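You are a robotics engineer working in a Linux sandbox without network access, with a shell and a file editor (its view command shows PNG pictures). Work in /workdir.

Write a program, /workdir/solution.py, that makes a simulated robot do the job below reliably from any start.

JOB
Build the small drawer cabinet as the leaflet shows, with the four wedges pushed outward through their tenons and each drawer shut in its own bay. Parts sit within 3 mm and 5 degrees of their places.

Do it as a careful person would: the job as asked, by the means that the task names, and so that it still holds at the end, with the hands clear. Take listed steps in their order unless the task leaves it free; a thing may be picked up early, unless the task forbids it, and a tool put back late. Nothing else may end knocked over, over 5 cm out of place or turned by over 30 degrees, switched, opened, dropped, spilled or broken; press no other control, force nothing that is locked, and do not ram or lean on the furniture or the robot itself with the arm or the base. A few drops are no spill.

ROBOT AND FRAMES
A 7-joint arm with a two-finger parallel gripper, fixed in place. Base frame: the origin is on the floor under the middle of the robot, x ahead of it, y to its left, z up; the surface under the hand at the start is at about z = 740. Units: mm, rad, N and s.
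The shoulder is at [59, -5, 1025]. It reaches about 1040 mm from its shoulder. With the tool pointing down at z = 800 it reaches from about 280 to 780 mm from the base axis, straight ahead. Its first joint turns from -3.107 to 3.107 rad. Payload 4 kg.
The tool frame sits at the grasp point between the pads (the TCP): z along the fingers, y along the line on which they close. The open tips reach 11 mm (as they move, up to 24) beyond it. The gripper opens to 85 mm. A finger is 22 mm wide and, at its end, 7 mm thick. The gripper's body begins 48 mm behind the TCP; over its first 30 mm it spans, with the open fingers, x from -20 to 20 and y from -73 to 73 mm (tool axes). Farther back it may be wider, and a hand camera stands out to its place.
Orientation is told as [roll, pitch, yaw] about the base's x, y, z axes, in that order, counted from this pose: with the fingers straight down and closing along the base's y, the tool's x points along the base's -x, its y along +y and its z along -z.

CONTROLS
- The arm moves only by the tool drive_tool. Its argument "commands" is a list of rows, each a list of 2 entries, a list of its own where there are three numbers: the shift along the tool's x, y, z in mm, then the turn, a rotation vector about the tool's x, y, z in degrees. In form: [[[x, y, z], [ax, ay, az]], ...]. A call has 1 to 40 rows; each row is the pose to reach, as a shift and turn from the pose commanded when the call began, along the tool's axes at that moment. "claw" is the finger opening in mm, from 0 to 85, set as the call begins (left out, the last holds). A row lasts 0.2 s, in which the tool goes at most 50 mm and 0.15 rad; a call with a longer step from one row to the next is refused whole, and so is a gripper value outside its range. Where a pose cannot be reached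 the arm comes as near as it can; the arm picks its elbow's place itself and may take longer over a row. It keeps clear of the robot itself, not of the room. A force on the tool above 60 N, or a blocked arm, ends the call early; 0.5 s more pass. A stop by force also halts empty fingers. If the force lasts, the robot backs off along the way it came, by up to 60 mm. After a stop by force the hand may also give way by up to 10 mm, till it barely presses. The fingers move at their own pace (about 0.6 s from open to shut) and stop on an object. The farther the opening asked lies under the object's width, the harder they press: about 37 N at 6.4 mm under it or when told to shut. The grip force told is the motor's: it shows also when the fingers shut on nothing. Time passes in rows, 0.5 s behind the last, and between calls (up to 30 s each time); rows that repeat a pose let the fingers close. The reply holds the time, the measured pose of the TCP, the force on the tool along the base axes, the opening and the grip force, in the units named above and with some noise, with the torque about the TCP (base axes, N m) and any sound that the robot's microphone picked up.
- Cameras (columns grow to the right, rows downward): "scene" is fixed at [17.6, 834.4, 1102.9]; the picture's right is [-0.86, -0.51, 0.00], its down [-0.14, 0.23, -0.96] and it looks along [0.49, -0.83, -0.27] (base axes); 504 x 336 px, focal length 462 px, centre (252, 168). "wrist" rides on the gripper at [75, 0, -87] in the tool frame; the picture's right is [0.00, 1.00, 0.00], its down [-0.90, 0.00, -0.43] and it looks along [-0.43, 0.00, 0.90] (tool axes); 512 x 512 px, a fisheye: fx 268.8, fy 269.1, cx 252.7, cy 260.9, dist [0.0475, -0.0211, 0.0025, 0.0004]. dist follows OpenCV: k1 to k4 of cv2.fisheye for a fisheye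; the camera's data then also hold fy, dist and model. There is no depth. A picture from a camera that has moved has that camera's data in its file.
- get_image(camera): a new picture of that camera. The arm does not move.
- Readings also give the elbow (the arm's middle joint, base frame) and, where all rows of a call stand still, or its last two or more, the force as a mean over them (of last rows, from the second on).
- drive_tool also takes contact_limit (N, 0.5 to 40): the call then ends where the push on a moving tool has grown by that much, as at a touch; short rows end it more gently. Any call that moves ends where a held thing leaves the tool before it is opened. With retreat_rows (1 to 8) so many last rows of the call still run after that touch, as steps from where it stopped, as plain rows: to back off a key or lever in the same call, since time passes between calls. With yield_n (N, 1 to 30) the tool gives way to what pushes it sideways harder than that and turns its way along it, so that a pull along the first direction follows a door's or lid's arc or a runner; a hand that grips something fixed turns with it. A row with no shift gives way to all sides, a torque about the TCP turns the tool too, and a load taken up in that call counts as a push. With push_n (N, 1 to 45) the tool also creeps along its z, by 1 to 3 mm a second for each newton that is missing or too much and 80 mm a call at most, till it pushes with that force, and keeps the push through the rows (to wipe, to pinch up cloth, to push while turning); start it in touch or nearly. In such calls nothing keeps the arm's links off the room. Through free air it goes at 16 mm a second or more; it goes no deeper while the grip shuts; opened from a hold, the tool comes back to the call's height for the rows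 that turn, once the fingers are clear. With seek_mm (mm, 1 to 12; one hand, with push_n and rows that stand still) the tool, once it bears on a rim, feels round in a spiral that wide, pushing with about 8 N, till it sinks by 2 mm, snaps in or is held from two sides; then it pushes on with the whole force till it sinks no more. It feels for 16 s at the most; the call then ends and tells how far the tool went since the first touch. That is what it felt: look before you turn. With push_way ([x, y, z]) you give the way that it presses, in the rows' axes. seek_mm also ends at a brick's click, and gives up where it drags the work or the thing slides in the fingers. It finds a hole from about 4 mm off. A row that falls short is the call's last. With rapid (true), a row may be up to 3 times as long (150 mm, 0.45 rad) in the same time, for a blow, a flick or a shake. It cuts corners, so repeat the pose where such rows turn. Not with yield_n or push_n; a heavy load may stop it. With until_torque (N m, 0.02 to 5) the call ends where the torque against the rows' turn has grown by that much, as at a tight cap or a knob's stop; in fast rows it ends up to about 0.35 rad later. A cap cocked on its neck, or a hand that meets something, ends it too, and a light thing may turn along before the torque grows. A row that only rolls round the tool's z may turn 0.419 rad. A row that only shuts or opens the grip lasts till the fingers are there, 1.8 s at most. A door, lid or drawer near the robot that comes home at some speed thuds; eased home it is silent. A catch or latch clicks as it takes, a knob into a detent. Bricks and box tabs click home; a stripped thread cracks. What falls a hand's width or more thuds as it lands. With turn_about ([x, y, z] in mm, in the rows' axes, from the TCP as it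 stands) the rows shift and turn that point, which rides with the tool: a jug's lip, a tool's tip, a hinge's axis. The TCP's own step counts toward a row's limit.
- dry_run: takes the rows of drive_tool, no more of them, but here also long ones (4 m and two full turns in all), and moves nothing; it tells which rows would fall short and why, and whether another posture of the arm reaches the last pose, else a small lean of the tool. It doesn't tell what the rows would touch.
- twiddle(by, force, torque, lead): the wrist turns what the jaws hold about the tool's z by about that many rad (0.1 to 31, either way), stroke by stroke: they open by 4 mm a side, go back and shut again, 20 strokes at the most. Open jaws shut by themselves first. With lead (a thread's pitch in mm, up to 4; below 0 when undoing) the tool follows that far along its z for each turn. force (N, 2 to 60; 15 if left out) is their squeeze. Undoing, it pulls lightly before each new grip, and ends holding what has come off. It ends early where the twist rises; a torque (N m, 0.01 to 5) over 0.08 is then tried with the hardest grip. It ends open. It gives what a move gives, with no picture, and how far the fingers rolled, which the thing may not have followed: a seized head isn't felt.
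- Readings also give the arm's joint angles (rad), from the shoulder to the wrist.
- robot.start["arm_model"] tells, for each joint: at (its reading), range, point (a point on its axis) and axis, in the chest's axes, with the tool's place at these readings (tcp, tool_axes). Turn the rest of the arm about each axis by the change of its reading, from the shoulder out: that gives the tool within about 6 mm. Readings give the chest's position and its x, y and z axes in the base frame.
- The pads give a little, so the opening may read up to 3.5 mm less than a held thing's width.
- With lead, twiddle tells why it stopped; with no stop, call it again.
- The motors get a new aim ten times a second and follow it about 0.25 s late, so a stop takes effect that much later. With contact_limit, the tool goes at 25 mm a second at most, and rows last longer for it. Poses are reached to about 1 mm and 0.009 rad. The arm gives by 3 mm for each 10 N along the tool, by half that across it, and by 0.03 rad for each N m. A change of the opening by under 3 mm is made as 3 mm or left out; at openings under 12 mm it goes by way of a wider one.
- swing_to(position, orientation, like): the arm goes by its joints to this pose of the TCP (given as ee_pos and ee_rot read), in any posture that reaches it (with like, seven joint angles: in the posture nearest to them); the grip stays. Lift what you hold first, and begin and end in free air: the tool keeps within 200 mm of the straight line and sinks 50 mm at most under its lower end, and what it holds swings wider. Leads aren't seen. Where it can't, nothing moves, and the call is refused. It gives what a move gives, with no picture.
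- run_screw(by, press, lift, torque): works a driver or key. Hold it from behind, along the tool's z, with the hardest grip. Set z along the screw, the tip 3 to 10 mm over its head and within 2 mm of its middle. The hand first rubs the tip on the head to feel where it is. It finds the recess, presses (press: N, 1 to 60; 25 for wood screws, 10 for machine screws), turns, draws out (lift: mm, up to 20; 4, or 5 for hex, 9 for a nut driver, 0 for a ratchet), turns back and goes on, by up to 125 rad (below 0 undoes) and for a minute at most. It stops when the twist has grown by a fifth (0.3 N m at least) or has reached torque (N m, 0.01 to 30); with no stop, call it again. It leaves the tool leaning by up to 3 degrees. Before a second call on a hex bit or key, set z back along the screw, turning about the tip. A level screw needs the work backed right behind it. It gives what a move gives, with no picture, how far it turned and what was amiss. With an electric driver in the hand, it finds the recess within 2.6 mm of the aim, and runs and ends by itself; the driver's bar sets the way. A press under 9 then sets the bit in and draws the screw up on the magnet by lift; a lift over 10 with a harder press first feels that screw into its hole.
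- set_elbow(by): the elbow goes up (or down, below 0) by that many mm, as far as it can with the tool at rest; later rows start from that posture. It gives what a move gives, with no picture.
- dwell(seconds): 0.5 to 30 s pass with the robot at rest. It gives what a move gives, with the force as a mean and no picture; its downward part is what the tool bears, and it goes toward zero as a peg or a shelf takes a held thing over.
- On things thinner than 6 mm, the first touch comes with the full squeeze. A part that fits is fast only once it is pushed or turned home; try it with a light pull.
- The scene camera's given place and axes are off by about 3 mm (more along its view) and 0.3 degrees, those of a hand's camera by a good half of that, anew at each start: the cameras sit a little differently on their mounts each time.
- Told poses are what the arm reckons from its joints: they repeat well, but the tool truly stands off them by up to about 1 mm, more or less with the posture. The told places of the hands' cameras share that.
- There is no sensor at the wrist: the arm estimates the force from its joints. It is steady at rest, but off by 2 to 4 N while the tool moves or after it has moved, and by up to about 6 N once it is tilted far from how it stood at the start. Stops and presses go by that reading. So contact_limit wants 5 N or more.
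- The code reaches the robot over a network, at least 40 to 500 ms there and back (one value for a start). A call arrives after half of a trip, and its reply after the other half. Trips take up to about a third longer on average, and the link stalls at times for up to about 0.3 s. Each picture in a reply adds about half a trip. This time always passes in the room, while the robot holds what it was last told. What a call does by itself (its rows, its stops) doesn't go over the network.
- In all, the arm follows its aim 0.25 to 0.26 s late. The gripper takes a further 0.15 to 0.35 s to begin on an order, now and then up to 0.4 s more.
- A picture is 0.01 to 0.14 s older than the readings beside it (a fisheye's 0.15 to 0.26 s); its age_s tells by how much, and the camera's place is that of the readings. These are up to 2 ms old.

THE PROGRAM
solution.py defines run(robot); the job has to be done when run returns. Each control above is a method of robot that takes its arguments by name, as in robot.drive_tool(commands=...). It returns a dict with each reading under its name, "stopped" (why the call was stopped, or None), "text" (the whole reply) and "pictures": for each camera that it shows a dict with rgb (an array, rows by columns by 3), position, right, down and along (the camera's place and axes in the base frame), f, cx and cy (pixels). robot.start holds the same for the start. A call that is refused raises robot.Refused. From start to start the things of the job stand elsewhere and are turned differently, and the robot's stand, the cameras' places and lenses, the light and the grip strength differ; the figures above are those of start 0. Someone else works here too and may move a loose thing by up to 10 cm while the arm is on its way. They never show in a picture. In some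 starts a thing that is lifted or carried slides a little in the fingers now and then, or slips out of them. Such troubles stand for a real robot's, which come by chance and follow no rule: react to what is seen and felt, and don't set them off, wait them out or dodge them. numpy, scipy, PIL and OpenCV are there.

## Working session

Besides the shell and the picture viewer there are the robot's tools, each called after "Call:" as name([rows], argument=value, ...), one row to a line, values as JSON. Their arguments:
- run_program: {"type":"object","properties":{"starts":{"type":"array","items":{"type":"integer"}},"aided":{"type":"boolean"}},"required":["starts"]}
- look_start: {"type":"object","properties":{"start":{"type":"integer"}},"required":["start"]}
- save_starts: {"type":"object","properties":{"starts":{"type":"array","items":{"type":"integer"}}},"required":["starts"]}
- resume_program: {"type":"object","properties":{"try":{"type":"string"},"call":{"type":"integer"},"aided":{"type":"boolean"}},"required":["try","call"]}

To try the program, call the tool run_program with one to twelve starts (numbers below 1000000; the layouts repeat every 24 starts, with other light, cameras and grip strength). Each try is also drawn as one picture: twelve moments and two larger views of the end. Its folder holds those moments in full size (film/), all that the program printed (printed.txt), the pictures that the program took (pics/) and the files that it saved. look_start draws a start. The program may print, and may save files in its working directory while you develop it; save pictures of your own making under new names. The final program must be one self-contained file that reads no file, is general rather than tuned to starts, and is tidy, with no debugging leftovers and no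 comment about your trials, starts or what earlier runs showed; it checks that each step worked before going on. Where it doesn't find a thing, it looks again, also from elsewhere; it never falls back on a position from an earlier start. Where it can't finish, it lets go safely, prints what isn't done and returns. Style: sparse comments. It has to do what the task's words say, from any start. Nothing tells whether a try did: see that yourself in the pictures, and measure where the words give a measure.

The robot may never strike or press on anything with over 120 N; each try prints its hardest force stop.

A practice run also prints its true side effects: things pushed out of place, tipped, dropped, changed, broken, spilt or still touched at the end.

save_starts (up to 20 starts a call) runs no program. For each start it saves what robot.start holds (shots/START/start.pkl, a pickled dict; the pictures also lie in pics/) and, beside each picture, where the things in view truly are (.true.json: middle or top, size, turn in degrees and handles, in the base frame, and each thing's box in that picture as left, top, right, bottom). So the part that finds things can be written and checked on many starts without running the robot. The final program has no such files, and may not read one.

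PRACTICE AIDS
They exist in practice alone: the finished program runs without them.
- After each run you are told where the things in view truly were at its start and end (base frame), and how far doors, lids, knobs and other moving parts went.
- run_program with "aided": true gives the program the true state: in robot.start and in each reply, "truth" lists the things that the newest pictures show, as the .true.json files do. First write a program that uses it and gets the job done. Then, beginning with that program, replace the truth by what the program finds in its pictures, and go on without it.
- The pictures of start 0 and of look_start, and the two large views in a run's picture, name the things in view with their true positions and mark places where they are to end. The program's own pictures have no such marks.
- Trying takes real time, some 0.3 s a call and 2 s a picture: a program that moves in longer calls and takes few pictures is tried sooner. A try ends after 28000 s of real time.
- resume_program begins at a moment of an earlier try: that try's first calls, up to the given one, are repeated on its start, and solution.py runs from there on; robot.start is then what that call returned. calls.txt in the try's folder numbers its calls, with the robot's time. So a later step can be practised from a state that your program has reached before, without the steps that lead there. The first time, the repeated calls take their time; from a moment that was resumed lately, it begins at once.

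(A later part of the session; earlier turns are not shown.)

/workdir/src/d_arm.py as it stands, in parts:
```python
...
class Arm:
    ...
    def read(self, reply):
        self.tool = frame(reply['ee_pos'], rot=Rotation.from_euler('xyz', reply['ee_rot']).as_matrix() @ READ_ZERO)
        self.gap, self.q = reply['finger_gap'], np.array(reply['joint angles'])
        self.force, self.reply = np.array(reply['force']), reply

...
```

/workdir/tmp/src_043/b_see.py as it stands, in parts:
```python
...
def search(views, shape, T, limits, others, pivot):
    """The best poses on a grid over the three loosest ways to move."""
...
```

```bash
cd /workdir && cat src/e_plan*
```

```text
# ---------------------------------------------------------------- grips and seats

# the tool's pose in the part's frame, the offset from which the open fingers come, and the part's axis that is up
Grip = namedtuple('Grip', 'T away width opening cost up', defaults=[Z])


def grip_options(kind, base, headings, width, openings, options, rest=np.eye(4)):
    """Each option: offset towards the camera's side, height of the fingertips, tilt in degrees and cost."""
    grips, height = [], apply(rest, SHAPES[kind].corners)[:, 2].max()
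    for heading, (offset, low, tilt, cost), (k, opening) in itertools.product(headings, options, enumerate(openings)):
        h, t, reach = np.radians(heading), np.radians(tilt), tip_reach(width)
        ahead = np.array([np.cos(h), np.sin(h), 0])
        at = (*base, low + reach * np.cos(t) + 11 * abs(np.sin(t))) + ahead * (offset - (reach - 8) * np.sin(t))
        away = Z * max(40.0, height - low + 14)
        if kind == 'back' and tilt < 0:
            away = ahead * (130 - offset) + 8 * Z
        grips.append(Grip(inv(rest) @ tool_pose(*at, h, t), away, width, opening, cost + 0.6 * k, rest[2, :3]))
    return grips


def tilted(offset, low, tilts, cost=0.0):
    return [(offset, low, tilt, cost + abs(tilt) / 25) for tilt in tilts]


LENGTHWISE, CROSSWISE = (0, 180), (90, -90)
CARRY_ONLY = 10.0


def side_grips(inward):
    return [grip for heading, cost in ((inward, 0), (inward + 180, 1.5))
            for grip in grip_options('left side', (0, 0), [heading], 66, (80,), tilted(0, 155, (0, 12, -10), cost))]


def fallen_grips(kind, which, point, axis, width, low, tilts, cost=CARRY_ONLY):
    """Grips along an axis of a part that lies in one of its other rests."""
    grips = []
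    for rest in (RESTS[kind][k] for k in which):
        x, y, _ = rest[:3, :3] @ axis
        headings = np.degrees(np.arctan2(y, x)) + np.array(CROSSWISE)
        grips += grip_options(kind, apply(rest, point)[:2], headings, width, [min(85, width + 14)],
                              tilted(0, low, tilts, cost), rest)
    return grips


DRAWER_GRIPS = [grip for base, headings, width, openings, options in (
    ((0, -26), (-90,), 58, (74, 68), [(0, 9, -24, 0), (0, 9, -32, 0.6), (-2, 9, -18, 0.6)]),
    ((0, -26), (90,), 58, (74, 68), [(0, 9, 48, 1.5), (0, 9, 58, 2)]),
    ((0, 0), CROSSWISE, 58, (74, 68), tilted(0, 14, (0, 20, 40, 55), 2)),
    ((-27, 0), CROSSWISE, 4, (18,), tilted(0, 20, (0, 25, 50), 4)),
    ((27, 0), CROSSWISE, 4, (18,), tilted(0, 20, (0, 25, 50), 4)),
    ((0, -36), LENGTHWISE, 6, (18,), tilted(0, 27, (0, 25, 50), 4)))
    for grip in grip_options(DRAWERS[0], base, headings, width, openings, options)]
GRIPS = {
    'plinth': grip_options('plinth', (0, -2.5), CROSSWISE, 59.2, (62.2,), [(0, 18.3, 0, 0)]),
    'left side': side_grips(0), 'right side': side_grips(180),
    'back': grip_options('back', (0, 0), LENGTHWISE, 6, (22,),
                         [(45, 94, 0, 0.6), (25, 95, -15, 0), (18, 96, -24, 0.5), (12, 96, -30, 1)]),
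    'divider': grip_options('divider', (0, 0), CROSSWISE, 9, (22,),
                            [(0, 19, 0, 0), (0, 19, -15, 0.7), (-16, 18, 33, 1), (-20, 18, 27, 1.3),
                             (-16, 18, 45, 2), (-8, 22, 18, 1), (-8, 23, 33, 1.6), (20, 19, 0, 0.8), (-20, 19, 0, 1),
                             (14, 19, -15, 1)]),
    'shelf': grip_options('shelf', (0, -36), LENGTHWISE, 6, (20,), tilted(-12, 10.5, (0,)) + tilted(0, 10.5, (15, 30, 45))),
    'top': (grip_options('top', (0, 0), LENGTHWISE, 12, (28,), tilted(0, 16, (0, 15, 30, 45)))
            + grip_options('top', (0, 0), CROSSWISE, 66, (80,), tilted(0, 15, (0, 20, 35, 45, 55, 62), 1))),
    'wedge': (grip_options('wedge', (0, -16), [90], 10, (24, 18), tilted(0, 2, (0, 12, -12, 25, 33, 40, 52)))
              + grip_options('wedge', (0, -16), [-90], 10, (24, 18), tilted(0, 2, (0, 12, 25, 33, 40, 52), CARRY_ONLY))
              + grip_options('wedge', (0, 0), LENGTHWISE, 48, (62,),
                             tilted(0, 2, (0, 25, 40, 52, 62), CARRY_ONLY + 2) + tilted(5, 2, (33,), CARRY_ONLY + 2))),
    **dict.fromkeys(DRAWERS, DRAWER_GRIPS)}
ROLLS = (0, 25, 46, 55, 65, -27, -36, -44)
POKES = (0, 18, 36, 52, -18, -30)
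for kinds, *how in ((('left side', 'right side'), (0, 1), (0, 0, 170), Y, 66, 1.5, (55, 63, 70), 2),
                    (('left side', 'right side'), (0, 1), (0, 0, 170), Y, 66, 1.5, (0, 25, -25)),
                    (('left side', 'right side'), (0, 1), (0, 0, -13), Y, 50, 1.5, (0, 25, -25), CARRY_ONLY + 3),
                    (('divider',), (1,), (0, 0, 24.5), Y, 72, 1.5, ROLLS),
                    (('divider',), (1,), (0, 0, 24.5), Z, 49, 1.5, (0, 25, 50)),
                    (('divider',), (2,), (0, 0, 24.5), X, 9, 26, ROLLS),
                    (('wedge',), (1, 2), (0, 0, 7), Y, 48, 1.5, (0, 25, 58, 65, 72)),
                    (('wedge',), (1, 2), (0, -10, 7), Z, 14, 1.5, (0, 25, 50)),
                    (('wedge',), (3,), (0, 0, 6), Y, 48, 1.5, (0, 25, 58, 65, 72)),
                    (('wedge',), (3,), (0, -16, 6), X, 10, 1.5, (0, 25, 50)),
                    (('wedge',), (4, 5), (0, 0, 8), X, 10, 22, ROLLS),
                    (DRAWERS, (1, 2), (0, 0, 20), Y, 78, 37, ROLLS),
                    (DRAWERS, (3,), (0, 0, 20), X, 58, 32, ROLLS),
                    (DRAWERS, (4,), (0, 0, 20), X, 58, 12, ROLLS)):
    GRIPS.update({kind: GRIPS[kind] + fallen_grips(kind, *how) for kind in kinds})


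def grips_for(kind, T):
    """The grips for a part that lies like this, the cheapest first."""
    return sorted((grip for grip in GRIPS[kind] if lean_of(T, grip.up) < 48), key=lambda grip: grip.cost)


def hand_at(T, grip, offset):
    """The tool's pose for a grip, drawn off by an offset that counts as if the part stood upright."""
    G, way = T @ grip.T, apply(frame(yaw=yaw_of(T)), offset)
    return shifted(G, way - G[:3, 1] * (G[:3, 1] @ way))


def pinched(grip, tool, T):
    """A part's pose in the tool's frame once the fingers have shut on it, which squares it to their pads."""
    off = inv(tool) @ T @ grip.T
    return frame(off[:3, 3] * (1, 0, 1), rot=spin(Rotation.from_matrix(off[:3, :3]).as_rotvec() * Y)) @ inv(grip.T)


def headroom(rest, grip):
    """How far over a rest a part that was taken lying otherwise has to be let go, for the hand to stay clear."""
    if lean_of(rest, grip.up) < 48:
        return 0.0
    balls = moved_balls(rest @ grip.T, gripper_balls(grip.width))
    return max(0.0, 2.5 - (balls[:, 2] - balls[:, 3]).min()) if abs((rest @ grip.T)[2, 1]) < 0.2 else np.inf


def pusher(gap, y, z, tilt, cost):
    """A way to push a drawer, with the fingertips' leading corner at y, z in the drawer's frame."""
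    T = tool_pose(0, 0, 0, -np.pi / 2, np.radians(tilt))
    return Grip(shifted(T, (0, y, z) - apply(T, (-11, 0, tip_reach(gap)))), -62 * Y, gap, gap, cost)


PUSHERS = [pusher(26, -39, 18, -36, 0), pusher(26, -39, 16, -30, 0.3), pusher(26, -39, 20, -45, 0.6),
           *[pusher(0, -55, 14, tilt, 1.5) for tilt in (-16, -22, -30)]]

# a part's pose in the plinth's frame, the turns that leave it the same, and offsets on its way in:
# where it waits, where it is lined up, and where it is let go
Seat = namedtuple('Seat', 'index name kind T turns wait ready free way')


def seats():
    def seat(name, kind, x, y, z, wait, ready, turns=(0,), yaw=0, free=(0, 0, 0)):
        way = unit(np.subtract(free, ready)).round()
        return Seat(0, name, kind, frame((x, y, 24 + z), yaw), turns, *np.array([wait, ready, free, way], float))

    steps = [seat(kind, kind, x, 0, 0, (0, 0, 34), (0, 0, 19)) for kind, x in (('right side', 105), ('left side', -105))]
    steps.append(seat('back', 'back', 0, 37, 0, (0, 12, 164), (0, -0.7, 159), LENGTHWISE))
    steps += [seat('bottom divider', 'divider', x, -2.5, -7, (0, -10, 22), (0, 0, 11), LENGTHWISE) for x in (34.5, -34.5)]
    for level, z in (('lower', 42), ('upper', 97)):
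        steps.append(seat(level + ' shelf', 'shelf', 0, -6, z, (0, -98, 0), (0, -83, 0), free=(0, -0.8, 0)))
        steps.append(seat(level + ' divider', 'divider', 0, -2.5, z + 5, (0, -10, 30), (0, 0, 22), LENGTHWISE))
    steps.append(seat('top', 'top', 0, 0, 151.2, (0, -105, 56), (0, 0, 46), LENGTHWISE))
    steps += [seat('wedge', 'wedge', 101 * k, y, 163.2, (-35 * k, 0, 34), (-34 * k, 0, 0), yaw=-90 * k)
              for y in (20, -20) for k in (1, -1)]
    steps += [seat(kind, kind, x, -5, 0, (0, -93, 8), (0, -84, 1), free=(0, -38, 0))
              for kind, x in zip(DRAWERS, (-69, 0, 69))]
    return [step._replace(index=k) for k, step in enumerate(steps)]


def entry_poses(seat):
    """From where a part is lined up to where it is guided. The back goes in one corner after the other."""
    if seat.kind == 'back':
        steps = (-2, -0.7, 159, 2), (-2, -0.7, 151, 2), (1.8, -0.5, 151, 2), (1.8, -0.5, 143.5, 2), (0, -0.2, 138, 0)
        return [seat.T @ frame(step[:3], rot=spin(Y * np.radians(step[3]))) for step in steps]
    depths = (0, 18) if (seat.free - seat.ready) @ seat.way > 25 else (0,)
    return [shifted(seat.T, seat.ready + depth * seat.way) for depth in depths]


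def assembly(filled, blank=()):
    """The plinth with the parts in these seats. Those in the blank ones have no edges."""
    shapes = [(Shape(*SHAPES[seat.kind].boxes) if seat in blank else SHAPES[seat.kind], seat.T) for seat in filled]
    return joined([(SHAPES['plinth'], frame())] + shapes)


SEATS = seats()
STAGES = [assembly(SEATS[:k]) for k in range(len(SEATS) + 1)]
TOP = next(seat for seat in SEATS if seat.kind == 'top')
PUSHED = ('shelf', *DRAWERS)


class Thing:
    def __init__(self, kind, T, shape=None, racked=False):
        self.kind, self.shape, self.T = kind, shape or SHAPES[kind], T
        self.racked, self.origin, self.unsure, self.lost = racked, T, False, False

    def boxes(self):
        return [(self.T, box) for box in self.shape.boxes]

    @property
    def centre(self):
        return apply(self.T, self.shape.middle)


def release_opening(grip):
    return min(grip.opening, grip.width + 8)


def seat_pose(site, seat, turn, offset):
    return site @ shifted(seat.T @ frame(yaw=turn), offset)


class Layout:
    """What is known to stand where, and what the arm can do there. A price tells how awkward that is."""

    def __init__(self, chain):
        self.chain, self.things, self.cabinet, self.room, self.barred, self.leaflet = chain, [], None, None, [], []
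        self.walls, self.furniture = [(frame((0, 0, TABLE)), (-2000, 2000, -2000, 2000, -100, 270))], []

    def furnish(self, room):
        """The rack is fixed to the table, so it tells where the table's edges, the walls and the stores are."""
        self.room = room
        self.walls = [(room, box) for box in ((-2000, 2000, -2000, 2000, -100, 0), (860, 1000, -2000, 2000, 0, 1500),
                                              (-2000, 2000, 470, 600, 0, 1500))]
        self.furniture = [(room, (-700, -280, -150, 130, 0, 45)), (room, (-700, -420, 170, 470, 0, 270))]
        self.furniture += [(room @ T, box) for kind, T in STANDS for box in SHAPES[kind].boxes]

    def cover(self, *without):
        return self.furniture + [box for thing in self.things if thing not in without for box in thing.boxes()]

    def solids(self, *without, extra=()):
        return Boxes(self.walls + self.cover(*without) + list(extra))

    def later(self, thing, site, seat):
        """The solids round a thing when its turn comes, with some room to spare round the cabinet."""
        stage = [(site, np.add(box, (-6, 6, -6, 6, 0, 0))) for box in STAGES[seat.index].boxes]
        return self.solids(thing, self.cabinet, extra=stage)

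    def on_table(self, shape, T):
        corners = apply(inv(self.room) @ T, shape.corners)
        return (corners[:, :2] > (-270, -222)).all() and (corners[:, :2] < (840, 400)).all()

    def fallen(self, thing):
        """Whether a loose thing does not stand upright on the table."""
        return not thing.racked and (lean_of(thing.T) > 2 or abs(thing.T[2, 3] - self.room[2, 3]) > 2)

    def hazard(self, points):
        """How bad a fall from these points would be: worse from high up, and near the table's edge."""
        _, y, height = np.moveaxis(apply(inv(self.room), points), -1, 0)
        return height / 100 + 25 * np.clip((0.4 * height - y - 195) / 80, 0, 1) ** 2

    def price(self, solids, poses, gap, least, spare=3.0):
        slack = min(self.chain.slack(T) for T in poses)
        barred = sum(any(np.less(apart(T, B), (25, 6)).all() for T in poses[:2])
                     for B in self.barred if np.abs(B - poses[0]).max() < 200)
        if slack < spare or barred > 1:
            return np.inf
        clearance = solids.clearance(np.vstack([moved_balls(T, gripper_balls(gap)) for T in poses]), least + 3)
        price = max(0, 30 - slack) / 15 + (least + 3 - clearance) / 3 + self.chain.strain(poses[0]) / 2 + 8 * barred
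        return price if clearance >= least else np.inf

    def pick_price(self, T, grip, solids, least=1.0):
        poses = [hand_at(T, grip, offset) for offset in (25 * Z, *np.linspace(grip.away, 0 * Z, 4))]
        return self.price(solids, poses, grip.opening, least, least - 0.5)

    def can_pick(self, thing, solids):
        return any(self.pick_price(thing.T, grip, solids) < np.inf for grip in grips_for(thing.kind, thing.T))

    def picks(self, thing, solids):
        """The grips that a thing can be carried by, each with its price."""
        picks = [(grip.cost % CARRY_ONLY / 2 + self.pick_price(thing.T, grip, solids), grip)
                 for grip in grips_for(thing.kind, thing.T)]
        return [pick for pick in picks if pick[0] < np.inf]

    def seat_price(self, site, seat, turn, grip, solids):
        poses = [seat_pose(site, seat, turn, offset) @ grip.T
                 for offset in (seat.wait, *np.linspace(seat.ready, seat.free, 4))]
        price = self.price(solids, poses, grip.width, 0.8)
        return price + self.price(solids, poses[-1:], release_opening(grip), 0.3) / 2 if price < np.inf else price

    def pushers(self, site, seat, solids):
        """The ways to push a drawer or a shelf home, the cheapest first."""
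        grips = [grip for grip in PUSHERS if grip.width or seat.kind in DRAWERS]
        prices = [grip.cost + self.price(solids, [site @ seat.T @ shifted(grip.T, offset)
                                                  for offset in np.linspace(grip.away, -3 * Y, 4)], grip.width, 0.8)
                  for grip in grips]
        return [grips[k] for k in np.argsort(prices) if prices[k] < np.inf]

    def plans(self, T, site, seat, solids, count=3, rest=np.eye(4)):
        """The cheapest ways to take a part from a pose (None: from anywhere, in a rest) straight to its seat."""
        plans = []
        if seat.kind in DRAWERS and not self.pushers(site, seat, solids):
            return plans
        for grip in grips_for(seat.kind, rest if T is None else T):
            if grip.cost >= (plans[count - 1][0] if len(plans) >= count else np.inf) or grip.cost >= CARRY_ONLY:
                break
            price = grip.cost + (0 if T is None else self.pick_price(T, grip, solids))
            for turn in seat.turns if price < np.inf else ():
                total = price + self.seat_price(site, seat, turn, grip, solids)
                if total < np.inf:
                    plans = sorted(plans + [(total, grip, turn)], key=lambda plan: plan[0])
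        return plans

    def cheapest(self, T, site, seat, solids):
        return min((plan[0] for plan in self.plans(T, site, seat, solids, 1)), default=np.inf)

    def queue(self, kind, site):
        """The things of a kind in the order of use: those that the growing cabinet would hem in come first."""
        return sorted((t for t in self.things if t.kind == kind),
                      key=lambda t: np.linalg.norm(t.centre - site[:3, 3]) + 1000 * t.racked)

    def way_in(self, site, seat):
        """The balls of a part on its way to the seat."""
        return np.vstack([moved_balls(seat_pose(site, seat, 0, offset), SHAPES[seat.kind].balls())
                          for offset in (seat.wait, seat.ready)])

    def site_price(self, site):
        """How awkward the whole job is with the plinth here, if the loose parts were out of the way."""
        racked, total = [t for t in self.things if t.racked], 0.0
        for seat in SEATS[-3:] + SEATS[:-3]:
            stage, options = Thing('plinth', site, STAGES[seat.index]), []
            for part in [t for t in self.queue(seat.kind, site) if t in racked] or [None]:
                others = [box for t in racked if t is not part and seat.kind not in DRAWERS for box in t.boxes()]
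                if Boxes(self.furniture + others).clearance(self.way_in(site, seat)) > 4:
                    solids = Boxes(self.walls + self.furniture + others + stage.boxes())
                    options += [(price, part) for price, _, _ in self.plans(part and part.T, site, seat, solids, 1)]
                if options:
                    break
            if not options:
                return np.inf
            total, racked = total + options[0][0], [t for t in racked if t is not options[0][1]]
        return total

    def crowd(self, balls, margin, *without):
        """The loose things that lie within a margin of the balls."""
        return [t for t in self.things
                if not t.racked and t not in without and Boxes(t.boxes()).clearance(balls) < margin]

    def trapped(self, site):
        """The loose things that the plinth would lie on here, or keep the hand from before and after the back is in."""
        balls, loose = moved_balls(site, SHAPES['plinth'].balls()), [t for t in self.things if not t.racked]
        stages = [self.solids(*gone, extra=Thing('plinth', site, STAGES[k]).boxes())
                  for k, gone in ((0, loose), (3, self.things))]
        return [t for t in self.crowd(balls, 70, self.cabinet)
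                if Boxes(t.boxes()).clearance(balls) < 9 or not any(self.can_pick(t, solids) for solids in stages)]

    def hindrance(self, site):
        return sum(1 if self.can_pick(t, self.solids(t)) else 25 for t in self.trapped(site))

    def site(self):
        """The best place to move the plinth to, its price and the grip for it."""
        plinth, balls = self.cabinet, SHAPES['plinth'].balls()
        loose = [t for t in self.things if not t.racked]
        fixed, solids, here = Boxes(self.cover(*loose)), self.solids(*loose), inv(self.room) @ plinth.T
        small, large = (Boxes([box for t in loose if t is not plinth and (t.kind == 'wedge') == wedge
                               for box in t.boxes()]) for wedge in (True, False))
        grips = [grip for _, grip in self.picks(plinth, self.solids(plinth))]
        sites, best = [], (np.inf, None, None)
        for x, y, yaw in grid(span(-100, 125, 25), span(-100, 80, 20), span(-50, 50, 10)):
            site = self.room @ frame(here[:3, 3] + (x, y, 0), yaw)
            body = moved_balls(site, balls)
            if self.on_table(SHAPES['plinth'], site) and fixed.clearance(body, 12) >= 12:
                crowded = 3 * (small.clearance(body, 9) < 9) + 7 * (large.clearance(body, 9) < 9)
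                sites.append((np.hypot(x, y) / 40 + abs(yaw) / 20 + crowded, site))
        for effort, site in sorted(sites, key=lambda pair: pair[0]):
            if effort + 9 > best[0]:
                break
            carries = [(self.pick_price(site, grip, solids), grip) for grip in grips]
            price, grip = min(carries, key=lambda pair: pair[0], default=(np.inf, None))
            effort += self.hindrance(site) if price < np.inf else np.inf
            if effort + 9 < best[0]:
                best = min(best, (effort + self.site_price(site), site, grip), key=lambda option: option[0])
        return best

    def spot(self, thing, seat, site, held=None):
        """A free place from where a thing can get on to its seat, as near upright as can be, and the grip for it."""
        stage = Thing('plinth', site, STAGES[seat.index])
        lane = [(site, (-135, 135, -165 if seat.kind in DRAWERS else -65, 65, 0, 30))]
        now, later = self.solids(thing), self.later(thing, site, seat)
        picks = [(0, held)] if held else self.picks(thing, now)
        for rest in sorted(RESTS[thing.kind], key=lambda rest: round(lean_of(rest) / 90)):
            better = [other for other in RESTS[thing.kind] if lean_of(other) < lean_of(rest) - 45]
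            onward = [plan[1] for plan in self.plans(None, site, seat, Boxes(self.walls + stage.boxes()), 4, rest)]
            onward += [grip for grip in grips_for(thing.kind, rest) if any(headroom(r, grip) < 10 for r in better)]
            carries = [(price, grip, headroom(rest, grip)) for price, grip in picks if headroom(rest, grip) < 10]
            if carries and onward and lean_of(rest) < lean_of(thing.T) + 45:
                T, grip = self.place(thing, rest, carries, onward, Boxes(self.cover(thing) + lane), now, later)
                if grip:
                    return T, grip
        return None

    def place(self, thing, rest, carries, onward, taken, now, later):
        places = apply(self.room, grid(span(-240, 810, 25), span(-195, 330, 25), [0]))
        efforts = np.array([np.linalg.norm(p - thing.T[:3, 3]) / 200 + abs(self.chain.polar(p)[0] - 560) / 120
                            for p in places]) + self.hazard(places + 80 * Z) / 3
        width = np.ptp(apply(rest, thing.shape.corners), axis=0)[:2].min()
        roomy = taken.distance(places + 10 * Z).min(0) > width / 2 + 16
        balls, best = thing.shape.balls(), (np.inf, None, None)
        least = min(price + drop / 3 for price, _, drop in carries) + min(grip.cost % CARRY_ONLY for grip in onward)
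        for effort, place in sorted(zip(efforts[roomy], places[roomy].tolist()))[:400]:
            if effort + least > best[0] - 1:
                break
            for yaw in range(0, 360, 30):
                T = frame(place, yaw_of(self.room) + yaw) @ rest
                gap = taken.clearance(moved_balls(T, balls))
                if gap < 14 or not self.on_table(thing.shape, T):
                    continue
                final = min(grip.cost % CARRY_ONLY + self.pick_price(T, grip, later) for grip in onward)
                for price, grip, drop in carries:
                    price += effort + final + drop / 3 + (30 - gap) / 12
                    if price < best[0]:
                        price += self.pick_price(shifted(T, Z * drop), grip, now)
                        best = min(best, (price, shifted(T, Z * drop), grip), key=lambda spot: spot[0])
        return best[1:]

    def fingertips(self, points, solids):
        """The tool's poses with the shut fingertips at one of the points, the cheapest first."""
        found = []
        for (k, point), (heading, tilt) in itertools.product(enumerate(points), grid(range(0, 360, 30), POKES)):
            T = tool_pose(0, 0, 0, *np.radians([heading, tilt]))
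            T = shifted(T, point - apply(T, (-11 * np.sign(tilt), 0, tip_reach(0))))
            found.append((np.sqrt(k) + abs(tilt) / 30 + self.price(solids, [T, shifted(T, 30 * Z)], 0, 1.5), T))
        return [T for price, T in sorted(found, key=lambda pair: pair[0]) if price < np.inf][:60]

    def on_top(self, thing):
        """The tool's poses to press on a thing, unless it lies too steep for that."""
        balls, points = moved_balls(thing.T, thing.shape.balls()), []
        sides = (thing.T[:3, :3] * (thing.shape.hi - thing.shape.lo)).T[np.argsort(thing.shape.lo - thing.shape.hi)[:2]]
        for point in thing.centre + 0.3 * np.array(sorted(grid(*[(0, -1, 1)] * 2), key=np.linalg.norm)) @ sides:
            distance = np.linalg.norm((balls[:, :3] - point)[:, :2], axis=1)
            points.append(np.r_[point[:2], balls[distance < distance.min() + 6, 2:].sum(1).max()])
        steep = min(lean_of(thing.T, rest[2, :3]) for rest in RESTS[thing.kind]) > 25
        return [] if steep else self.fingertips(points, self.solids(thing))

    def behind(self, thing, ahead):
        """The tool's poses to push a thing ahead from."""
        offsets = moved_balls(thing.T, thing.shape.balls())[:, :3] - thing.centre
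        rear = thing.centre + offsets[np.argmin(offsets @ ahead + np.linalg.norm(np.cross(offsets, ahead), axis=1))]
        rear[2] = max(rear[2] - 4, self.room[2, 3] + 3)
        return self.fingertips([rear - gap * ahead for gap in (18, 28)], self.solids())

    def way_out(self, thing):
        """Where to touch a thing that the fingers don't get round, how to move it to where they do, and if by pressing."""
        solids, balls, options = self.solids(thing), thing.shape.balls(), []
        least = min(0, solids.clearance(moved_balls(thing.T, balls))) - 2
        for way in grid(*[span(-160, 160, 20)] * 2, [0]) @ self.cabinet.T[:3, :3].T:
            steps, end = np.linspace(0 * Z, way, 9)[1:], Thing(thing.kind, shifted(thing.T, way))
            if (way.any() and self.hazard(end.centre) < 2
                    and all(solids.clearance(moved_balls(shifted(thing.T, step), balls)) > least for step in steps)):
                count = len(self.picks(end, solids))
                options += [(np.linalg.norm(way) / 25 - min(count, 5), way)] * (count > 0)
        ways, presses = [way for _, way in sorted(options, key=lambda option: option[0])[:30]], self.on_top(thing)
        for pressing, way in itertools.product((True, False), ways):
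            for T in presses if pressing else self.behind(thing, unit(way)):
                steps = np.linspace(0 * Z, way if pressing else way + 12 * unit(way), 9)[1:]
                if self.price(solids, [shifted(T, step) for step in (*steps, steps[-1] + 30 * Z)], 0, 1.5) < np.inf:
                    return T, steps[-1], pressing
        return None
```

```bash
cd /workdir && cat gr.sh nt.sh; grep -n "REDO\|TROUBLE\|FAILED" runs/045_start60/notes.txt | cut -c1-200 | head -20; ./gr.sh 045 | cut -c1-170 | head -90
```

```text
#!/bin/bash
# gr.sh batch: the drops and troubles of a batch, short
for d in /workdir/runs/$1_start${2:-*}; do echo "== $(basename $d)"; grep -E 'DROP|TROUBLE|examine|no route|no view|REFUSED|SLID|REDO|MISS|FAILED|left the tool.*xx|Error' $d/notes.txt | grep -v 'was stopped on its way' | sed -E "s/\['.*//; s/ +/ /g; s/([0-9])\. /\1 /g; s/\[ /[/g; s/ gap .*//" | awk '{k=$0; sub(/^\[[0-9]+ [0-9]+\] /,"",k); if(k!=p) print; p=k}' | cut -c1-${W:-130}; done
#!/bin/bash
# nt.sh run from to
awk -v a=${2:-0} -v b=${3:-9999} '{n=substr($1,2)+0} /^\[/{on=(n>=a&&n<=b)} on' /workdir/runs/$1/notes.txt | sed -E 's/ +/ /g; s/\[ /[/g; s/ \]/]/g; s/stopped in row ([0-9]+): the force on the tool changed by as much as was asked; the commanded pose now lies on the row.s line, as far along as the tool got/touch row \1/; s/([0-9])\. /\1 /g; s/ tilt / t/g' | grep -v '^ *~\|^ *File\|^ *\^' | cut -c1-${W:-220}
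377:[379 817] REDO
395:[393 870] TROUBLE the arm finds no way ['build', 'secure', 'put_in', 'go']
405:[399 905] TROUBLE the arm finds no way ['recover', 'put_back', 'set_down', 'go']
414:[405 952] TROUBLE the arm finds no way ['recover', 'put_back', 'set_down', 'go']
423:[411 997] TROUBLE the arm finds no way ['recover', 'put_back', 'set_down', 'go']
432:[417 1043] TROUBLE the arm finds no way ['recover', 'put_back', 'set_down', 'go']
441:[423 1087] TROUBLE the arm finds no way ['recover', 'put_back', 'set_down', 'go']
446:[432 1128] TROUBLE the cabinet is not where it was ['recover', 'overlook']
449:[435 1162] TROUBLE the cabinet is not where it was ['recover', 'overlook']
450:[435 1162] FAILED the cabinet is not where it was
== 045_start48
[87 182] examine [0.88, 0.98] 0.0 [439 -280 748 1 -65 -89.] 
[98 207] examine [0.88, 0.98, 1.14] 0.0 [439 -280 750 -2 -59 -87.] 
[130 295] TROUBLE there is no way to move the wedge on 
[144 371] FAILED there is no way to move the wedge on
== 045_start50
== 045_start54
[387 920] no route [471.73 154.43 803.1 180 24.12 -127.86] [1.28 0.55 0.14 2.22 -1.12 -0.06 -2.33]
== 045_start58
[50 123] TROUBLE the right side has slipped out 
[72 170] examine [0.66, 1.2] 0.05 [383 498 764 0 0 -45.] 
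[83 214] examine [0.66, 1.2, 1.17] 0.05 [383 498 764 0 0 -45.] 
[193 549] REDO
[207 578] MISS True 0.5894554122427089
[217 597] MISS True 0.5032638248244894
[226 612] MISS True 0.5472698514860157
[228 617] TROUBLE the bottom divider does not go in 
[228 617] no route [587.11 53.26 825.62 180 -33.98 134.9 ] [0.13 0.64 -0.11 2.07 1.35 -0.28 -0.78]
[231 648] REFUSED it found no way there; nothing moved
[263 741] REDO
[320 882] TROUBLE the lower divider hangs too low in the fingers 
[349 946] examine [1.19, 1.16] 0.07 [566 75 740 0 -0 -135.] 
[369 1000] TROUBLE the lower divider hangs too low in the fingers 
[396 1054] examine [1.19, 1.15] 0.07 [566 74 740 -0 -0 -135.] 
[420 1127] REDO
[493 1304] MISS True -2.95290596949395
[505 1329] MISS True -2.4166363395562236
[717 1856] REDO
== 045_start60
[379 817] REDO
[387 843] no route [433.51 216.76 987.96 180 -0.24 165.16] [2.93 -0.5 2.09 1.63 0.45 1.28 1.96]
[391 860] REFUSED it found no way there; nothing moved
[393 870] TROUBLE the arm finds no way 
[394 874] no route [464.42 366.18 811.76 180 -0.24 45.05] [2.98 -0.45 2.2 1.62 0.4 1.23 2.02]
[398 904] REFUSED it found no way there; nothing moved
[399 905] TROUBLE the arm finds no way 
[399 905] no route [471.74 361.96 811.76 180 -0.24 75.05] [2.7 -0.27 1.88 1.27 0.26 1.78 2.12]
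[401 937] REFUSED it found no way there; nothing moved
[405 952] TROUBLE the arm finds no way 
[405 952] no route [442.52 355.81 811.76 180 -0.24 15.05] [2.71 -0.25 1.93 1.27 0.23 1.77 2.15]
[407 984] REFUSED it found no way there; nothing moved
[411 997] TROUBLE the arm finds no way 
[411 997] no route [606.13 48.11 811.76 180 -0.24 45.05] [2.72 -0.26 1.91 1.27 0.25 1.78 2.13]
[413 1029] REFUSED it found no way there; nothing moved
[417 1043] TROUBLE the arm finds no way 
[417 1043] no route [633.44 55.46 811.76 180 -0.24 165.05] [2.72 -0.25 1.94 1.27 0.23 1.77 2.15]
[419 1074] REFUSED it found no way there; nothing moved
[423 1087] TROUBLE the arm finds no way 
[432 1128] TROUBLE the cabinet is not where it was 
[435 1162] FAILED the cabinet is not where it was
== 045_start61
[324 703] TROUBLE the wedge has moved 
== 045_start62
[139 331] REDO
[152 355] MISS True 0.26527872048070494
[161 368] MISS True 0.5752155712317962
[170 381] MISS True 0.5407335584318814
[172 385] TROUBLE the bottom divider does not go in 
[214 488] REDO
[228 513] MISS True 0.9944408543647638
[243 541] REDO
== 045_start63
[82 204] no view
[128 343] REDO
[149 389] TROUBLE the divider has moved 
[170 425] examine [0.77, 1.06] 0.05 [578 111 756 0 0 138.] 
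[176 450] REDO
== 045_start64
[144 323] REDO
[498 1106] examine [1.4, 1.43] 0.0 [439 365 779 -89 -70 161.] 
[506 1163] no route [378.96 374.99 807.26 -180 -63.26 -14.98] [0.73 0.53 -0.09 2.2 2.51 0.2 1.2 ]
[509 1204] REFUSED it found no way there; nothing moved
[523 1261] TROUBLE the arm finds no way 
[527 1284] REFUSED it found no way there; nothing moved
[564 1395] examine [1.5, 1.43] 0.07 [716 13 740 -0 0 -105.] 
[583 1476] MISS False -0.18938645696579756
[594 1529] MISS True 0.045131642748182814
[597 1544] TROUBLE the yellow drawer lies too crooked in the fingers 
[602 1555] TROUBLE (early) 25.901614255179993
[627 1613] examine [1.5, 1.49] 0.07 [714 12 740 -0 -0 -105.] 
== 045_start65
[92 269] no view
== 045_start66
[341 706] no route [713.96 281.31 808.25 -180 12 136.2 ] [0.2 0.97 -0.18 0.78 -0.17 1.26 -1.93]
== 045_start67
[318 792] REFUSED it found no way there; nothing moved
```

```bash
cd /workdir && W=200 ./nt.sh 045_start62 128 250 | grep -v "route\|follow\|elbow"
```

```text
[129 309] held divider 0.4 0.4 50 [-0.22 -0.34 0 0 -0 0.03] [-0.23 -0.37 0 0 -0 0.03] nominal 
[129 309] cabinet 0.63 0.63 274 [0.19 -0.14 0.11 -0.17] [0.19 -0.14 -0.2] 
[130 311] ready bottom divider [0.14 0.52 -0.07 0.11 0.09 -0.] F [-0.2 -1.5 -0.3]
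[131 314] stop touch row 8 off 8.3 0.1 [-1 -1.6 0.7] [-0.31 0.93 -0.77 1.67 0.44 0.46 0.65]
[132 314] held divider 0.36 0.37 50 [-0.19 -0.61 0 0 -0 0.02] [-0.22 -0.82 0 -0 -0 0.02] nominal 
[132 314] cabinet 0.65 0.65 273 [0.62 -0.28 0.13 -0.15] [0.63 -0.29 -0.18] 
[132 314] pushed False F [-1 -1.6 0.7] missing [-0.71 0.32 -8.17] lean [-0.06 0.11 0.05] 
[137 324] overlook 0.62 788 [0.37 -0.58 0.01] 
[137 324] seated bottom divider 0.74 0.77 108 [-0.15 -1.02 -0.27 0.14 -0.16 -0.18] [0.06 -0.67 -0.46 1.31 -0.39 -0.18] 
[139 331] overlook 0.58 560 [-0.83 0.59 -0.08] 
[139 331] seated bottom divider 0.74 0.77 108 [-0.33 -0.49 -0.51 0.02 -0.15 -0.15] [0.1 -0.37 -1.93 0.23 0.08 -0.06] 
[139 331] REDO
[143 342] gripped divider gap 8.6 off [0.04 0.19 0.26 0.03 0.1 -0.06] F [-0.8 -0.9 0.5]
[145 346] room 4.089177800446707
[147 348] held divider 0.44 0.44 50 [-0.02 -0.27 0 0 -0 -0.01] [-0.02 -0.32 0 0 -0 -0.01] nominal 
[147 348] cabinet 0.64 0.64 317 [1.05 -0.54 0.26 -0.11] [1.07 -0.54 -0.12] 
[149 350] held divider 0.34 0.35 56 [-0.24 -0.24 0 0 -0 0.01] [-0.24 -0.26 0 0 -0 0.01] nominal 
[149 350] cabinet 0.61 0.62 273 [1.14 -0.12 0.27 -0.04] [1.19 -0.23 -0.11] 
[150 352] ready bottom divider [-0.32 -0.33 0.03 0.1 0 -0.2] F [-1.3 -1.5 1.4]
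[151 355] stop touch row 8 off 9.4 0.2 [0 -1.8 1.2] [0.22 0.77 0.13 1.69 -0.92 0.63 1.75]
[152 355] held divider 0.35 0.35 50 [-0.29 -0.17 0 -0 -0 -0.] [-0.29 -0.2 0 -0 -0 -0.] nominal 
[152 355] cabinet 0.59 0.61 283 [1.09 0.08 0.02 0.09] [1.18 -0.23 -0.11] 
[152 355] pushed False F [0 -1.8 1.2] missing [-1.24 0.23 -9.15] lean [-0.1 0.04 -0.] 
[152 355] MISS True 0.26527872048070494
[154 359] room 3.7950913027497197
[156 360] held divider 0.4 0.4 56 [-0.03 -0.27 0 0 -0 -0.01] [-0.03 -0.32 0 0 -0 -0.01] nominal 
[156 360] cabinet 0.66 0.66 314 [0.98 -0.19 0.21 -0.11] [1.01 -0.18 -0.13] 
[158 363] held divider 0.34 0.34 56 [-0.27 -0.19 0 0 -0 0.01] [-0.27 -0.22 0 0 -0 0.01] nominal 
[158 363] cabinet 0.6 0.61 273 [0.95 -0.05 0.17 0.03] [1.01 -0.29 -0.11] 
[159 365] ready bottom divider [0.33 0.81 0.58 0.07 0 -0.13] F [0.1 -0.8 0.]
[160 368] stop touch row 8 off 9.3 0.4 [0.1 0.6 0.1] [0.21 0.77 0.11 1.69 -0.91 0.62 1.75]
[161 368] held divider 0.35 0.35 56 [-0.24 -0.21 0 0 -0 0.01] [-0.24 -0.21 0 -0 -0 0.01] nominal 
[161 368] cabinet 0.6 0.61 281 [0.84 -0.01 0.18 0.14] [0.93 -0.47 -0.13] 
[161 368] pushed False F [0.1 0.6 0.1] missing [-1.91 -0.42 -9.2] lean [-0.06 0.03 -0.] 
[161 368] MISS True 0.5752155712317962
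[163 372] room 3.8023916891843843
[165 374] held divider 0.41 0.41 56 [-0.04 -0.28 0 0 -0 0.] [-0.04 -0.33 0 0 -0 0.] nominal 
[165 374] cabinet 0.6 0.61 320 [0.99 -0.37 0.11 -0.12] [1.01 -0.37 -0.14] 
[167 376] held divider 0.32 0.32 56 [-0.33 0.35 0 -0 -0 0.02] [-0.32 0.44 0 -0 -0 0.02] nominal 
[167 376] cabinet 0.6 0.62 275 [1.23 0.01 0.34 0.09] [1.3 -0.36 -0.1] 
[168 379] ready bottom divider [0.78 1.03 1.01 -0.19 0.23 -0.19] F [0.5 -0.9 -0.5]
[169 381] stop touch row 7 off 9.3 0.3 [-0.9 -0.7 1.2] [0.2 0.77 0.1 1.69 -0.9 0.61 1.75]
[170 381] held divider 0.34 0.34 52 [-0.2 -0.23 0 -0 -0 0.01] [-0.2 -0.26 0 -0 -0 0.] nominal 
[170 381] cabinet 0.59 0.6 281 [1.09 -0.15 0.13 -0.08] [1.13 -0.22 -0.12] 
[170 381] pushed False F [-0.9 -0.7 1.2] missing [-1.81 -1.31 -9.14] lean [0.22 0.1 0.11] 
[170 381] MISS True 0.5407335584318814
[172 385] TROUBLE the bottom divider does not go in ['build', 'secure', 'put_in']
[174 391] held divider 0.37 0.37 56 [0.01 0.79 0 0 0 0.02] [0.01 1.05 0 0 -0 0.01] nominal 
[180 403] overlook 0.58 999 [1.16 -1.01 0.17] 
[182 410] inspect wedge 0.77 0.35 
[182 410] fetch wedge [182.73 -169.09 0 0 0 147.89] [10 -95 0 0 0 90.] [418.82 239.88 768.25 -2.91 -0.21] 10
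[186 424] gripped wedge gap 10.1 off [-0.46 0.1 0.56 -0.12 -0.09 -0.02] F [-0.4 -0.6 1.1]
[189 430] held wedge 0.5 0.53 48 [-0.13 -0.65 0 -0 0 -0.02] [-0.15 -0.86 0 -0 0 -0.02] nominal 
[195 445] == bottom divider [606.4 109.36 784.53 2.38 0.58] 22 0
[199 454] gripped divider gap 8.6 off [-0.07 0.41 0.35 0.18 0 0.07] F [-0.7 0 -0.7]
[200 456] room 7.266104586347952
[202 463] held divider 0.36 0.35 56 [-0.18 -0.14 0 0 -0 -0.02] [-0.18 -0.21 0 0 -0 -0.02] nominal 
[202 463] cabinet 0.63 0.64 307 [-0.13 0.5 0.05 -0.26] [-0.13 0.55 -0.31] 
[204 466] held divider 0.35 0.34 49 [-0.4 -0.2 -0 0 -0 -0.02] [-0.4 -0.05 -0 0 -0 -0.02] nominal 
[204 466] cabinet 0.6 0.6 276 [0.24 0.53 0.18 -0.24] [0.23 0.55 -0.28] 
[205 468] ready bottom divider [0.37 0.16 0.34 -0.17 -0.11 -0.19] F [-1.3 -2.6 0.4]
[206 471] stop touch row 8 off 8.3 0.3 [-0.7 -2.3 0.9] [0.22 0.78 0.2 1.75 -1.2 0.68 2.04]
[207 471] held divider 0.38 0.39 48 [-0.41 0.72 -0 0 -0.01 -0.02] [-0.4 0.88 -0 0 -0.01 -0.02] nominal 
[207 471] cabinet 0.61 0.61 273 [-0.13 0.52 0.17 -0.24] [-0.13 0.54 -0.29] 
[207 471] pushed False F [-0.7 -2.3 0.9] missing [-0.53 -0.96 -8.41] lean [0.11 -0.15 -0.05] 
[211 478] overlook 0.57 790 [-0.45 0.72 -0.14] 
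[211 478] seated bottom divider 0.74 0.76 108 [0.03 -0.84 -0.2 0.11 -0.1 -0.12] [0.29 -0.57 -0.85 0.95 -0.32 -0.12] 
[214 488] overlook 0.62 558 [-0.64 0.42 -0.03] 
[214 488] seated bottom divider 0.73 0.76 108 [-0.29 -0.33 -0.47 -0.03 -0.14 -0.14] [0.16 -0.37 -1.97 -0.11 0.12 -0.17] 
[214 488] REDO
[218 499] gripped divider gap 9.4 off [-0.4 0.38 0.5 -0.09 0.17 -0.3] F [0.1 -1.3 0.3]
[220 503] room 7.489105525697413
[223 506] held divider 0.36 0.36 56 [-0.16 -0.4 0 0 -0 -0.] [-0.16 -0.49 0 0 -0 -0.] nominal 
[223 506] cabinet 0.5 0.61 305 [0.7 0.61 0.23 -0.62] [0.83 -0.26 -1.44] 
[225 508] held divider 0.28 0.28 56 [-0.3 -0.33 0 0 -0 -0.01] [-0.3 0.35 0 0 -0 -0.01] nominal 
[225 508] cabinet 0.51 0.58 285 [-0.26 0.55 0.2 -0.68] [-0.19 -0.28 -1.48] 
[226 511] ready bottom divider [-0.85 1.45 -0.67 -0.1 -0.06 -0.47] F [-1.8 -3.5 1.2]
[227 513] stop touch row 7 off 9.3 0.4 [-1.9 -1.6 0.6] [-0.11 0.81 -0.33 1.75 -0.73 0.39 1.71]
[228 513] held divider 0.26 0.25 56 [-0.41 -0.35 -0 0 -0.01 -0.01] [-0.41 0.21 -0 0 -0.01 -0.01] nominal 
[228 513] cabinet 0.53 0.59 277 [0.36 0.85 0.06 -0.59] [0.41 0.33 -1.19] 
[228 513] pushed False F [-1.9 -1.6 0.6] missing [-0.76 0.99 -9.09] lean [0.08 -0.09 -0.03] 
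[228 513] MISS True 0.9944408543647638
[230 517] room 6.925816193338436
[232 519] held divider 0.34 0.34 56 [-0.14 -0.46 0 0 -0 0.] [-0.14 -0.53 0 0 -0 0.] nominal 
[232 519] cabinet 0.54 0.61 304 [-0.06 0.78 0.16 -0.56] [-0.1 0.16 -1.13] 
[234 522] held divider 0.26 0.25 56 [-0.39 -0.29 -0 0 -0.01 -0.01] [-0.39 0.79 -0 0 -0.01 -0.01] nominal 
[234 522] cabinet 0.54 0.58 274 [-0.3 0.96 0.26 -0.59] [-0.25 0.68 -1.09] 
[235 524] ready bottom divider [-1.08 0.44 0.32 0.19 -0.17 -0.3] F [-2.5 -4.3 1.3]
[236 526] stop touch row 8 off 8.8 0.5 [-2.1 -2.9 0.5] [-0.12 0.81 -0.33 1.75 -0.72 0.4 1.7]
[237 526] held divider 0.31 0.29 51 [-0.41 -0.52 -0 0 -0.01 -0.01] [-0.41 -0.58 -0 0 -0.01 -0.01] nominal 
[237 526] cabinet 0.52 0.58 275 [0.2 1.13 0.17 -0.57] [0.21 0.99 -0.98] 
[237 526] pushed False F [-2.1 -2.9 0.5] missing [-0.04 0.73 -8.96] lean [-0.19 -0.06 -0.07] 
[241 534] overlook 0.55 800 [-0.29 0.61 -0.82] 
[241 534] seated bottom divider 0.73 0.75 108 [-0.16 -0.63 -0.25 0.16 -0.13 -0.35] [0.11 0.06 -0.48 1.84 -0.41 -0.39] 
[243 541] overlook 0.58 553 [-1.09 0.58 -0.05] 
[243 541] seated bottom divider 0.75 0.77 108 [-0.29 -0.31 -0.46 0.02 -0.14 -0.34] [-0.06 -0.42 -1.37 -0.27 0.04 -0.62] 
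[243 541] REDO
[247 554] gripped divider gap 9.4 off [0.12 0.14 -0 0.14 -0.11 -0.05] F [0.2 -1.6 1.3]
[249 557] room 7.220379825662636
```

```bash
cd /workdir && sed -n 1,403p src/a_geom.py | grep -n "plinth\|divider" | head -40
```

```text
1:"""Builds the small drawer cabinet: plinth, sides, back, dividers, shelves, top, wedges, drawers."""
253:def plinth_shape():
286:def divider_shape():
378:SHAPES = {'plinth': plinth_shape(), 'left side': side_shape(1), 'right side': side_shape(-1), 'back': back_shape(),
379:          'divider': divider_shape(), 'shelf': shelf_shape(), 'top': top_shape(), 'wedge': wedge_shape(),
383:          *[('divider', frame((x, 0, 10))) for x in (-15, 29, 73, 117)]]
388:EDGE_ON = ('back', 'divider')
400:    (('plinth', 'shelf', 'top'), [UPRIGHT]), (('left side', 'right side'), ON_SIDE), (('back',), [UPRIGHT]),
401:    (('divider',), [UPRIGHT, (Y, 90), (X, 90)]),
```

```bash
cd /workdir && sed -n 250,300p src/a_geom.py; cat > divstat.py <<'E'
import re,glob,sys
import numpy as np
def nums(s): return [float(x) for x in re.findall(r'-?\d+\.?\d*',s)]
for d in sorted(sum([glob.glob('runs/'+g) for g in sys.argv[1:]],[])):
    try: L=open(d+'/notes.txt').read().splitlines()
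    except: continue
    cur=None;tilt=None
    for l in L:
        if ' == ' in l:
            m=re.search(r'== (.*?) \[(.*?)\]',l); name=m.group(1); tilt=round(np.degrees(nums(m.group(2))[4]))
        if 'ready' in l and 'divider' in l:
            cur=nums(re.search(r'divider \[(.*?)\]',l).group(1)); call=l.split()[0][1:]
        elif 'pushed' in l and cur is not None:
            m=nums(re.search(r'missing \[(.*?)\]',l).group(1))
            print(d[5:],call,name[:6],'t',tilt,'rdy %.1f %.1f %.1f'%tuple(cur[:3]),'miss %.1f %.1f %.1f'%tuple(m),'FAIL' if m[2]<-3 else '')
            cur=None
E
./r divstat.py '045_*' | awk '{print}' | cut -c5- | column -c 200
```

```text
    return s


def plinth_shape():
    s = Shape((-125, 125, -55, 55, 0, 24))
    s.flat(-125, 125, -55, 55, 24, pale=True)
    for k in (-1, 1):
        s.flat(105 * k - 6.4, 105 * k + 6.4, -25.4, 25.4, 24, pale=True, hole=True)
        s.flat(34.5 * k - 4.9, 34.5 * k + 4.9, -38.9, 33.9, 24, pale=True, hole=True)
    return s


def side_shape(inward):
    """The origin lies between the shoulders; the grooved face looks along inward times x."""
    s = Shape((-6, 6, -45, 45, 0, 151.2), (-6, 6, -25, 25, -14, 0),
              (-6, 6, -33, -7, 151.2, 186), (-6, 6, 7, 33, 151.2, 186), step=5)
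    half = [(25, -12), (25, 0), (45, 0), (45, 151.2), (33, 151.2), (33, 184), (7, 184), (7, 151.2)]
    s.prism(half + [(-y, z) for y, z in half[::-1]], -6, 6, skip=(5, 9, 15))
    for x, y in grid((-6, 6), (-20, 20)):
        s.face([(x, y - 5.4, 162.2), (x, y + 5.4, 162.2), (x, y + 5.4, 176), (x, y - 5.4, 176)], X * x / 6, hole=True)
    return grooved(s, inward)


def grooved(s, inward):
    for y0, y1, z0, z1 in ((-45, 33.6, 41.6, 51.4), (-45, 33.6, 96.6, 106.4), (33.6, 40.4, 0, 151.2)):
        corners = [(6 * inward, y, z) for y, z in ((y0, z0), (y1, z0), (y1, z1), (y0, z1))]
        s.face(corners, X * inward, hole=True, skip=(1, 3) if z0 else (0, 2))
    return s


def back_shape():
    s = Shape((-103.5, 103.5, -3, 3, 0, 151), step=6)
    s.block(-103.5, 103.5, -3, 3, 0.7, 150.6)
    return s


def divider_shape():
    s = Shape((-4.5, 4.5, -36, 36, 0, 49), step=3)
    s.block(-4.5, 4.5, -36, 36, 0.7, 48.3)
    return s


def shelf_shape():
    s = Shape((-103.5, 103.5, -39, 39, 0, 9), (-96, 96, -39, -33, 9, 23))
    for k in (-1, 1):
        corners = [(k * x, y, 9) for x, y in ((4.9, -33), (4.9, 33), (103.2, 33), (103.2, -39))]
        s.face(corners, Z, pale=True, skip=(1, 3))
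    s.flat(-96, 96, -39, -33, 23)
    s.face([(-96, -39, 9), (96, -39, 9), (96, -39, 23), (-96, -39, 23)], -Y, skip=(0, 2))
    s.face([(-96, -33, 9), (96, -33, 9), (96, -33, 23), (-96, -33, 23)], Y, skip=(2,))
    s.edge((-103.5, -39, 0), (103.5, -39, 0), -Y)bash: column: command not found
```

```bash
cd /workdir && ./r divstat.py '045_*' | sed 's/045_start//' | grep bottom | paste - - | cut -c1-170;  ./r divstat.py '045_*' | sed 's/045_start//' | grep -v bottom | grep -c FAIL;  ./r divstat.py '045_*' | sed 's/045_start//' | grep -v bottom | grep FAIL
```

```text
50 134 bottom t 27 rdy -0.3 -0.1 -0.1 miss -0.1 -0.7 -0.3 	50 152 bottom t 27 rdy 0.5 0.1 -0.2 miss -0.3 -0.2 -0.0 
54 108 bottom t 27 rdy 0.2 0.3 -0.1 miss 0.1 -0.3 -0.6 	54 127 bottom t 27 rdy 0.2 0.2 -0.0 miss -0.4 -0.6 -0.6 
58 164 bottom t 27 rdy 0.2 0.2 -0.2 miss 0.2 -1.2 -0.7 	58 185 bottom t 27 rdy -0.6 0.7 0.5 miss -0.7 -0.2 -8.7 FAIL
58 205 bottom t 27 rdy 0.0 -0.9 -0.3 miss 0.2 -1.6 -10.9 FAIL	58 215 bottom t 27 rdy -0.3 -0.2 0.8 miss -0.1 -1.2 -10.8 FAIL
58 224 bottom t 27 rdy -0.3 -0.1 0.7 miss -0.1 -1.4 -10.8 FAIL	58 255 bottom t 27 rdy -0.1 0.1 -0.4 miss -0.4 0.6 -6.5 FAIL
58 275 bottom t 27 rdy 0.2 -0.1 -0.0 miss 0.1 0.2 -0.8 	60 131 bottom t 27 rdy 0.4 0.2 0.1 miss -0.2 -0.7 -1.2 
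60 151 bottom t 27 rdy 0.2 0.1 -0.1 miss -0.6 0.0 -1.0 	61 114 bottom t 28 rdy 0.1 -0.1 0.1 miss 0.8 -0.5 0.2 
61 133 bottom t 27 rdy 0.1 -0.1 0.3 miss -0.1 -0.8 -0.4 	62 130 bottom t 27 rdy 0.1 0.5 -0.1 miss -0.7 0.3 -8.2 FAIL
62 150 bottom t 27 rdy -0.3 -0.3 0.0 miss -1.2 0.2 -9.2 FAIL	62 159 bottom t 27 rdy 0.3 0.8 0.6 miss -1.9 -0.4 -9.2 FAIL
62 168 bottom t 27 rdy 0.8 1.0 1.0 miss -1.8 -1.3 -9.1 FAIL	62 205 bottom t 33 rdy 0.4 0.2 0.3 miss -0.5 -1.0 -8.4 FAIL
62 226 bottom t 33 rdy -0.8 1.4 -0.7 miss -0.8 1.0 -9.1 FAIL	62 235 bottom t 33 rdy -1.1 0.4 0.3 miss -0.0 0.7 -9.0 FAIL
62 254 bottom t 33 rdy 0.1 -0.5 -0.0 miss -1.0 -0.4 -8.6 FAIL	62 273 bottom t 33 rdy -0.2 0.1 0.3 miss 0.4 0.5 -1.0 
62 292 bottom t 27 rdy 0.1 0.5 -0.2 miss -0.6 0.1 -0.2 	63 120 bottom t 27 rdy 0.5 0.2 -0.3 miss -0.7 -1.1 -7.4 FAIL
63 139 bottom t 27 rdy 0.1 0.0 -0.1 miss -0.0 -1.0 -7.6 FAIL	63 187 bottom t 27 rdy -0.1 -0.2 -0.3 miss 0.1 0.2 -0.8 
63 206 bottom t 27 rdy 0.0 0.3 -0.8 miss -0.5 -0.5 -0.8 	64 117 bottom t 27 rdy -0.4 -0.3 0.2 miss -0.5 -0.4 0.3 
64 135 bottom t 27 rdy 0.3 0.6 -0.5 miss -0.3 0.7 -6.9 FAIL	64 156 bottom t 27 rdy 0.5 -0.2 -0.4 miss -0.1 0.1 -1.6 
65 141 bottom t 27 rdy -0.5 -0.4 0.1 miss 0.3 0.2 -0.2 	65 161 bottom t 27 rdy 0.3 0.2 -0.6 miss 0.6 0.5 -1.0 
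66 105 bottom t 27 rdy -0.2 0.0 0.1 miss 0.4 -0.3 -0.4 	66 125 bottom t 27 rdy -0.0 0.3 -0.7 miss -0.6 0.0 -0.2 
67 110 bottom t 27 rdy 0.2 -0.3 -0.3 miss 0.3 1.4 -0.1 	67 130 bottom t 27 rdy 0.3 0.4 -0.1 miss -0.3 0.3 -0.7 
4
58 315 lower  t -15 rdy 0.1 0.0 -0.0 miss -0.8 0.4 -15.1 FAIL
58 365 lower  t 0 rdy -0.5 0.3 -2.4 miss -1.0 -0.0 -24.9 FAIL
58 411 lower  t 0 rdy 0.4 0.9 -0.2 miss -0.8 -0.7 -4.6 FAIL
64 235 upper  t 0 rdy -0.4 -0.1 -0.2 miss -0.5 0.2 -6.7 FAIL
```

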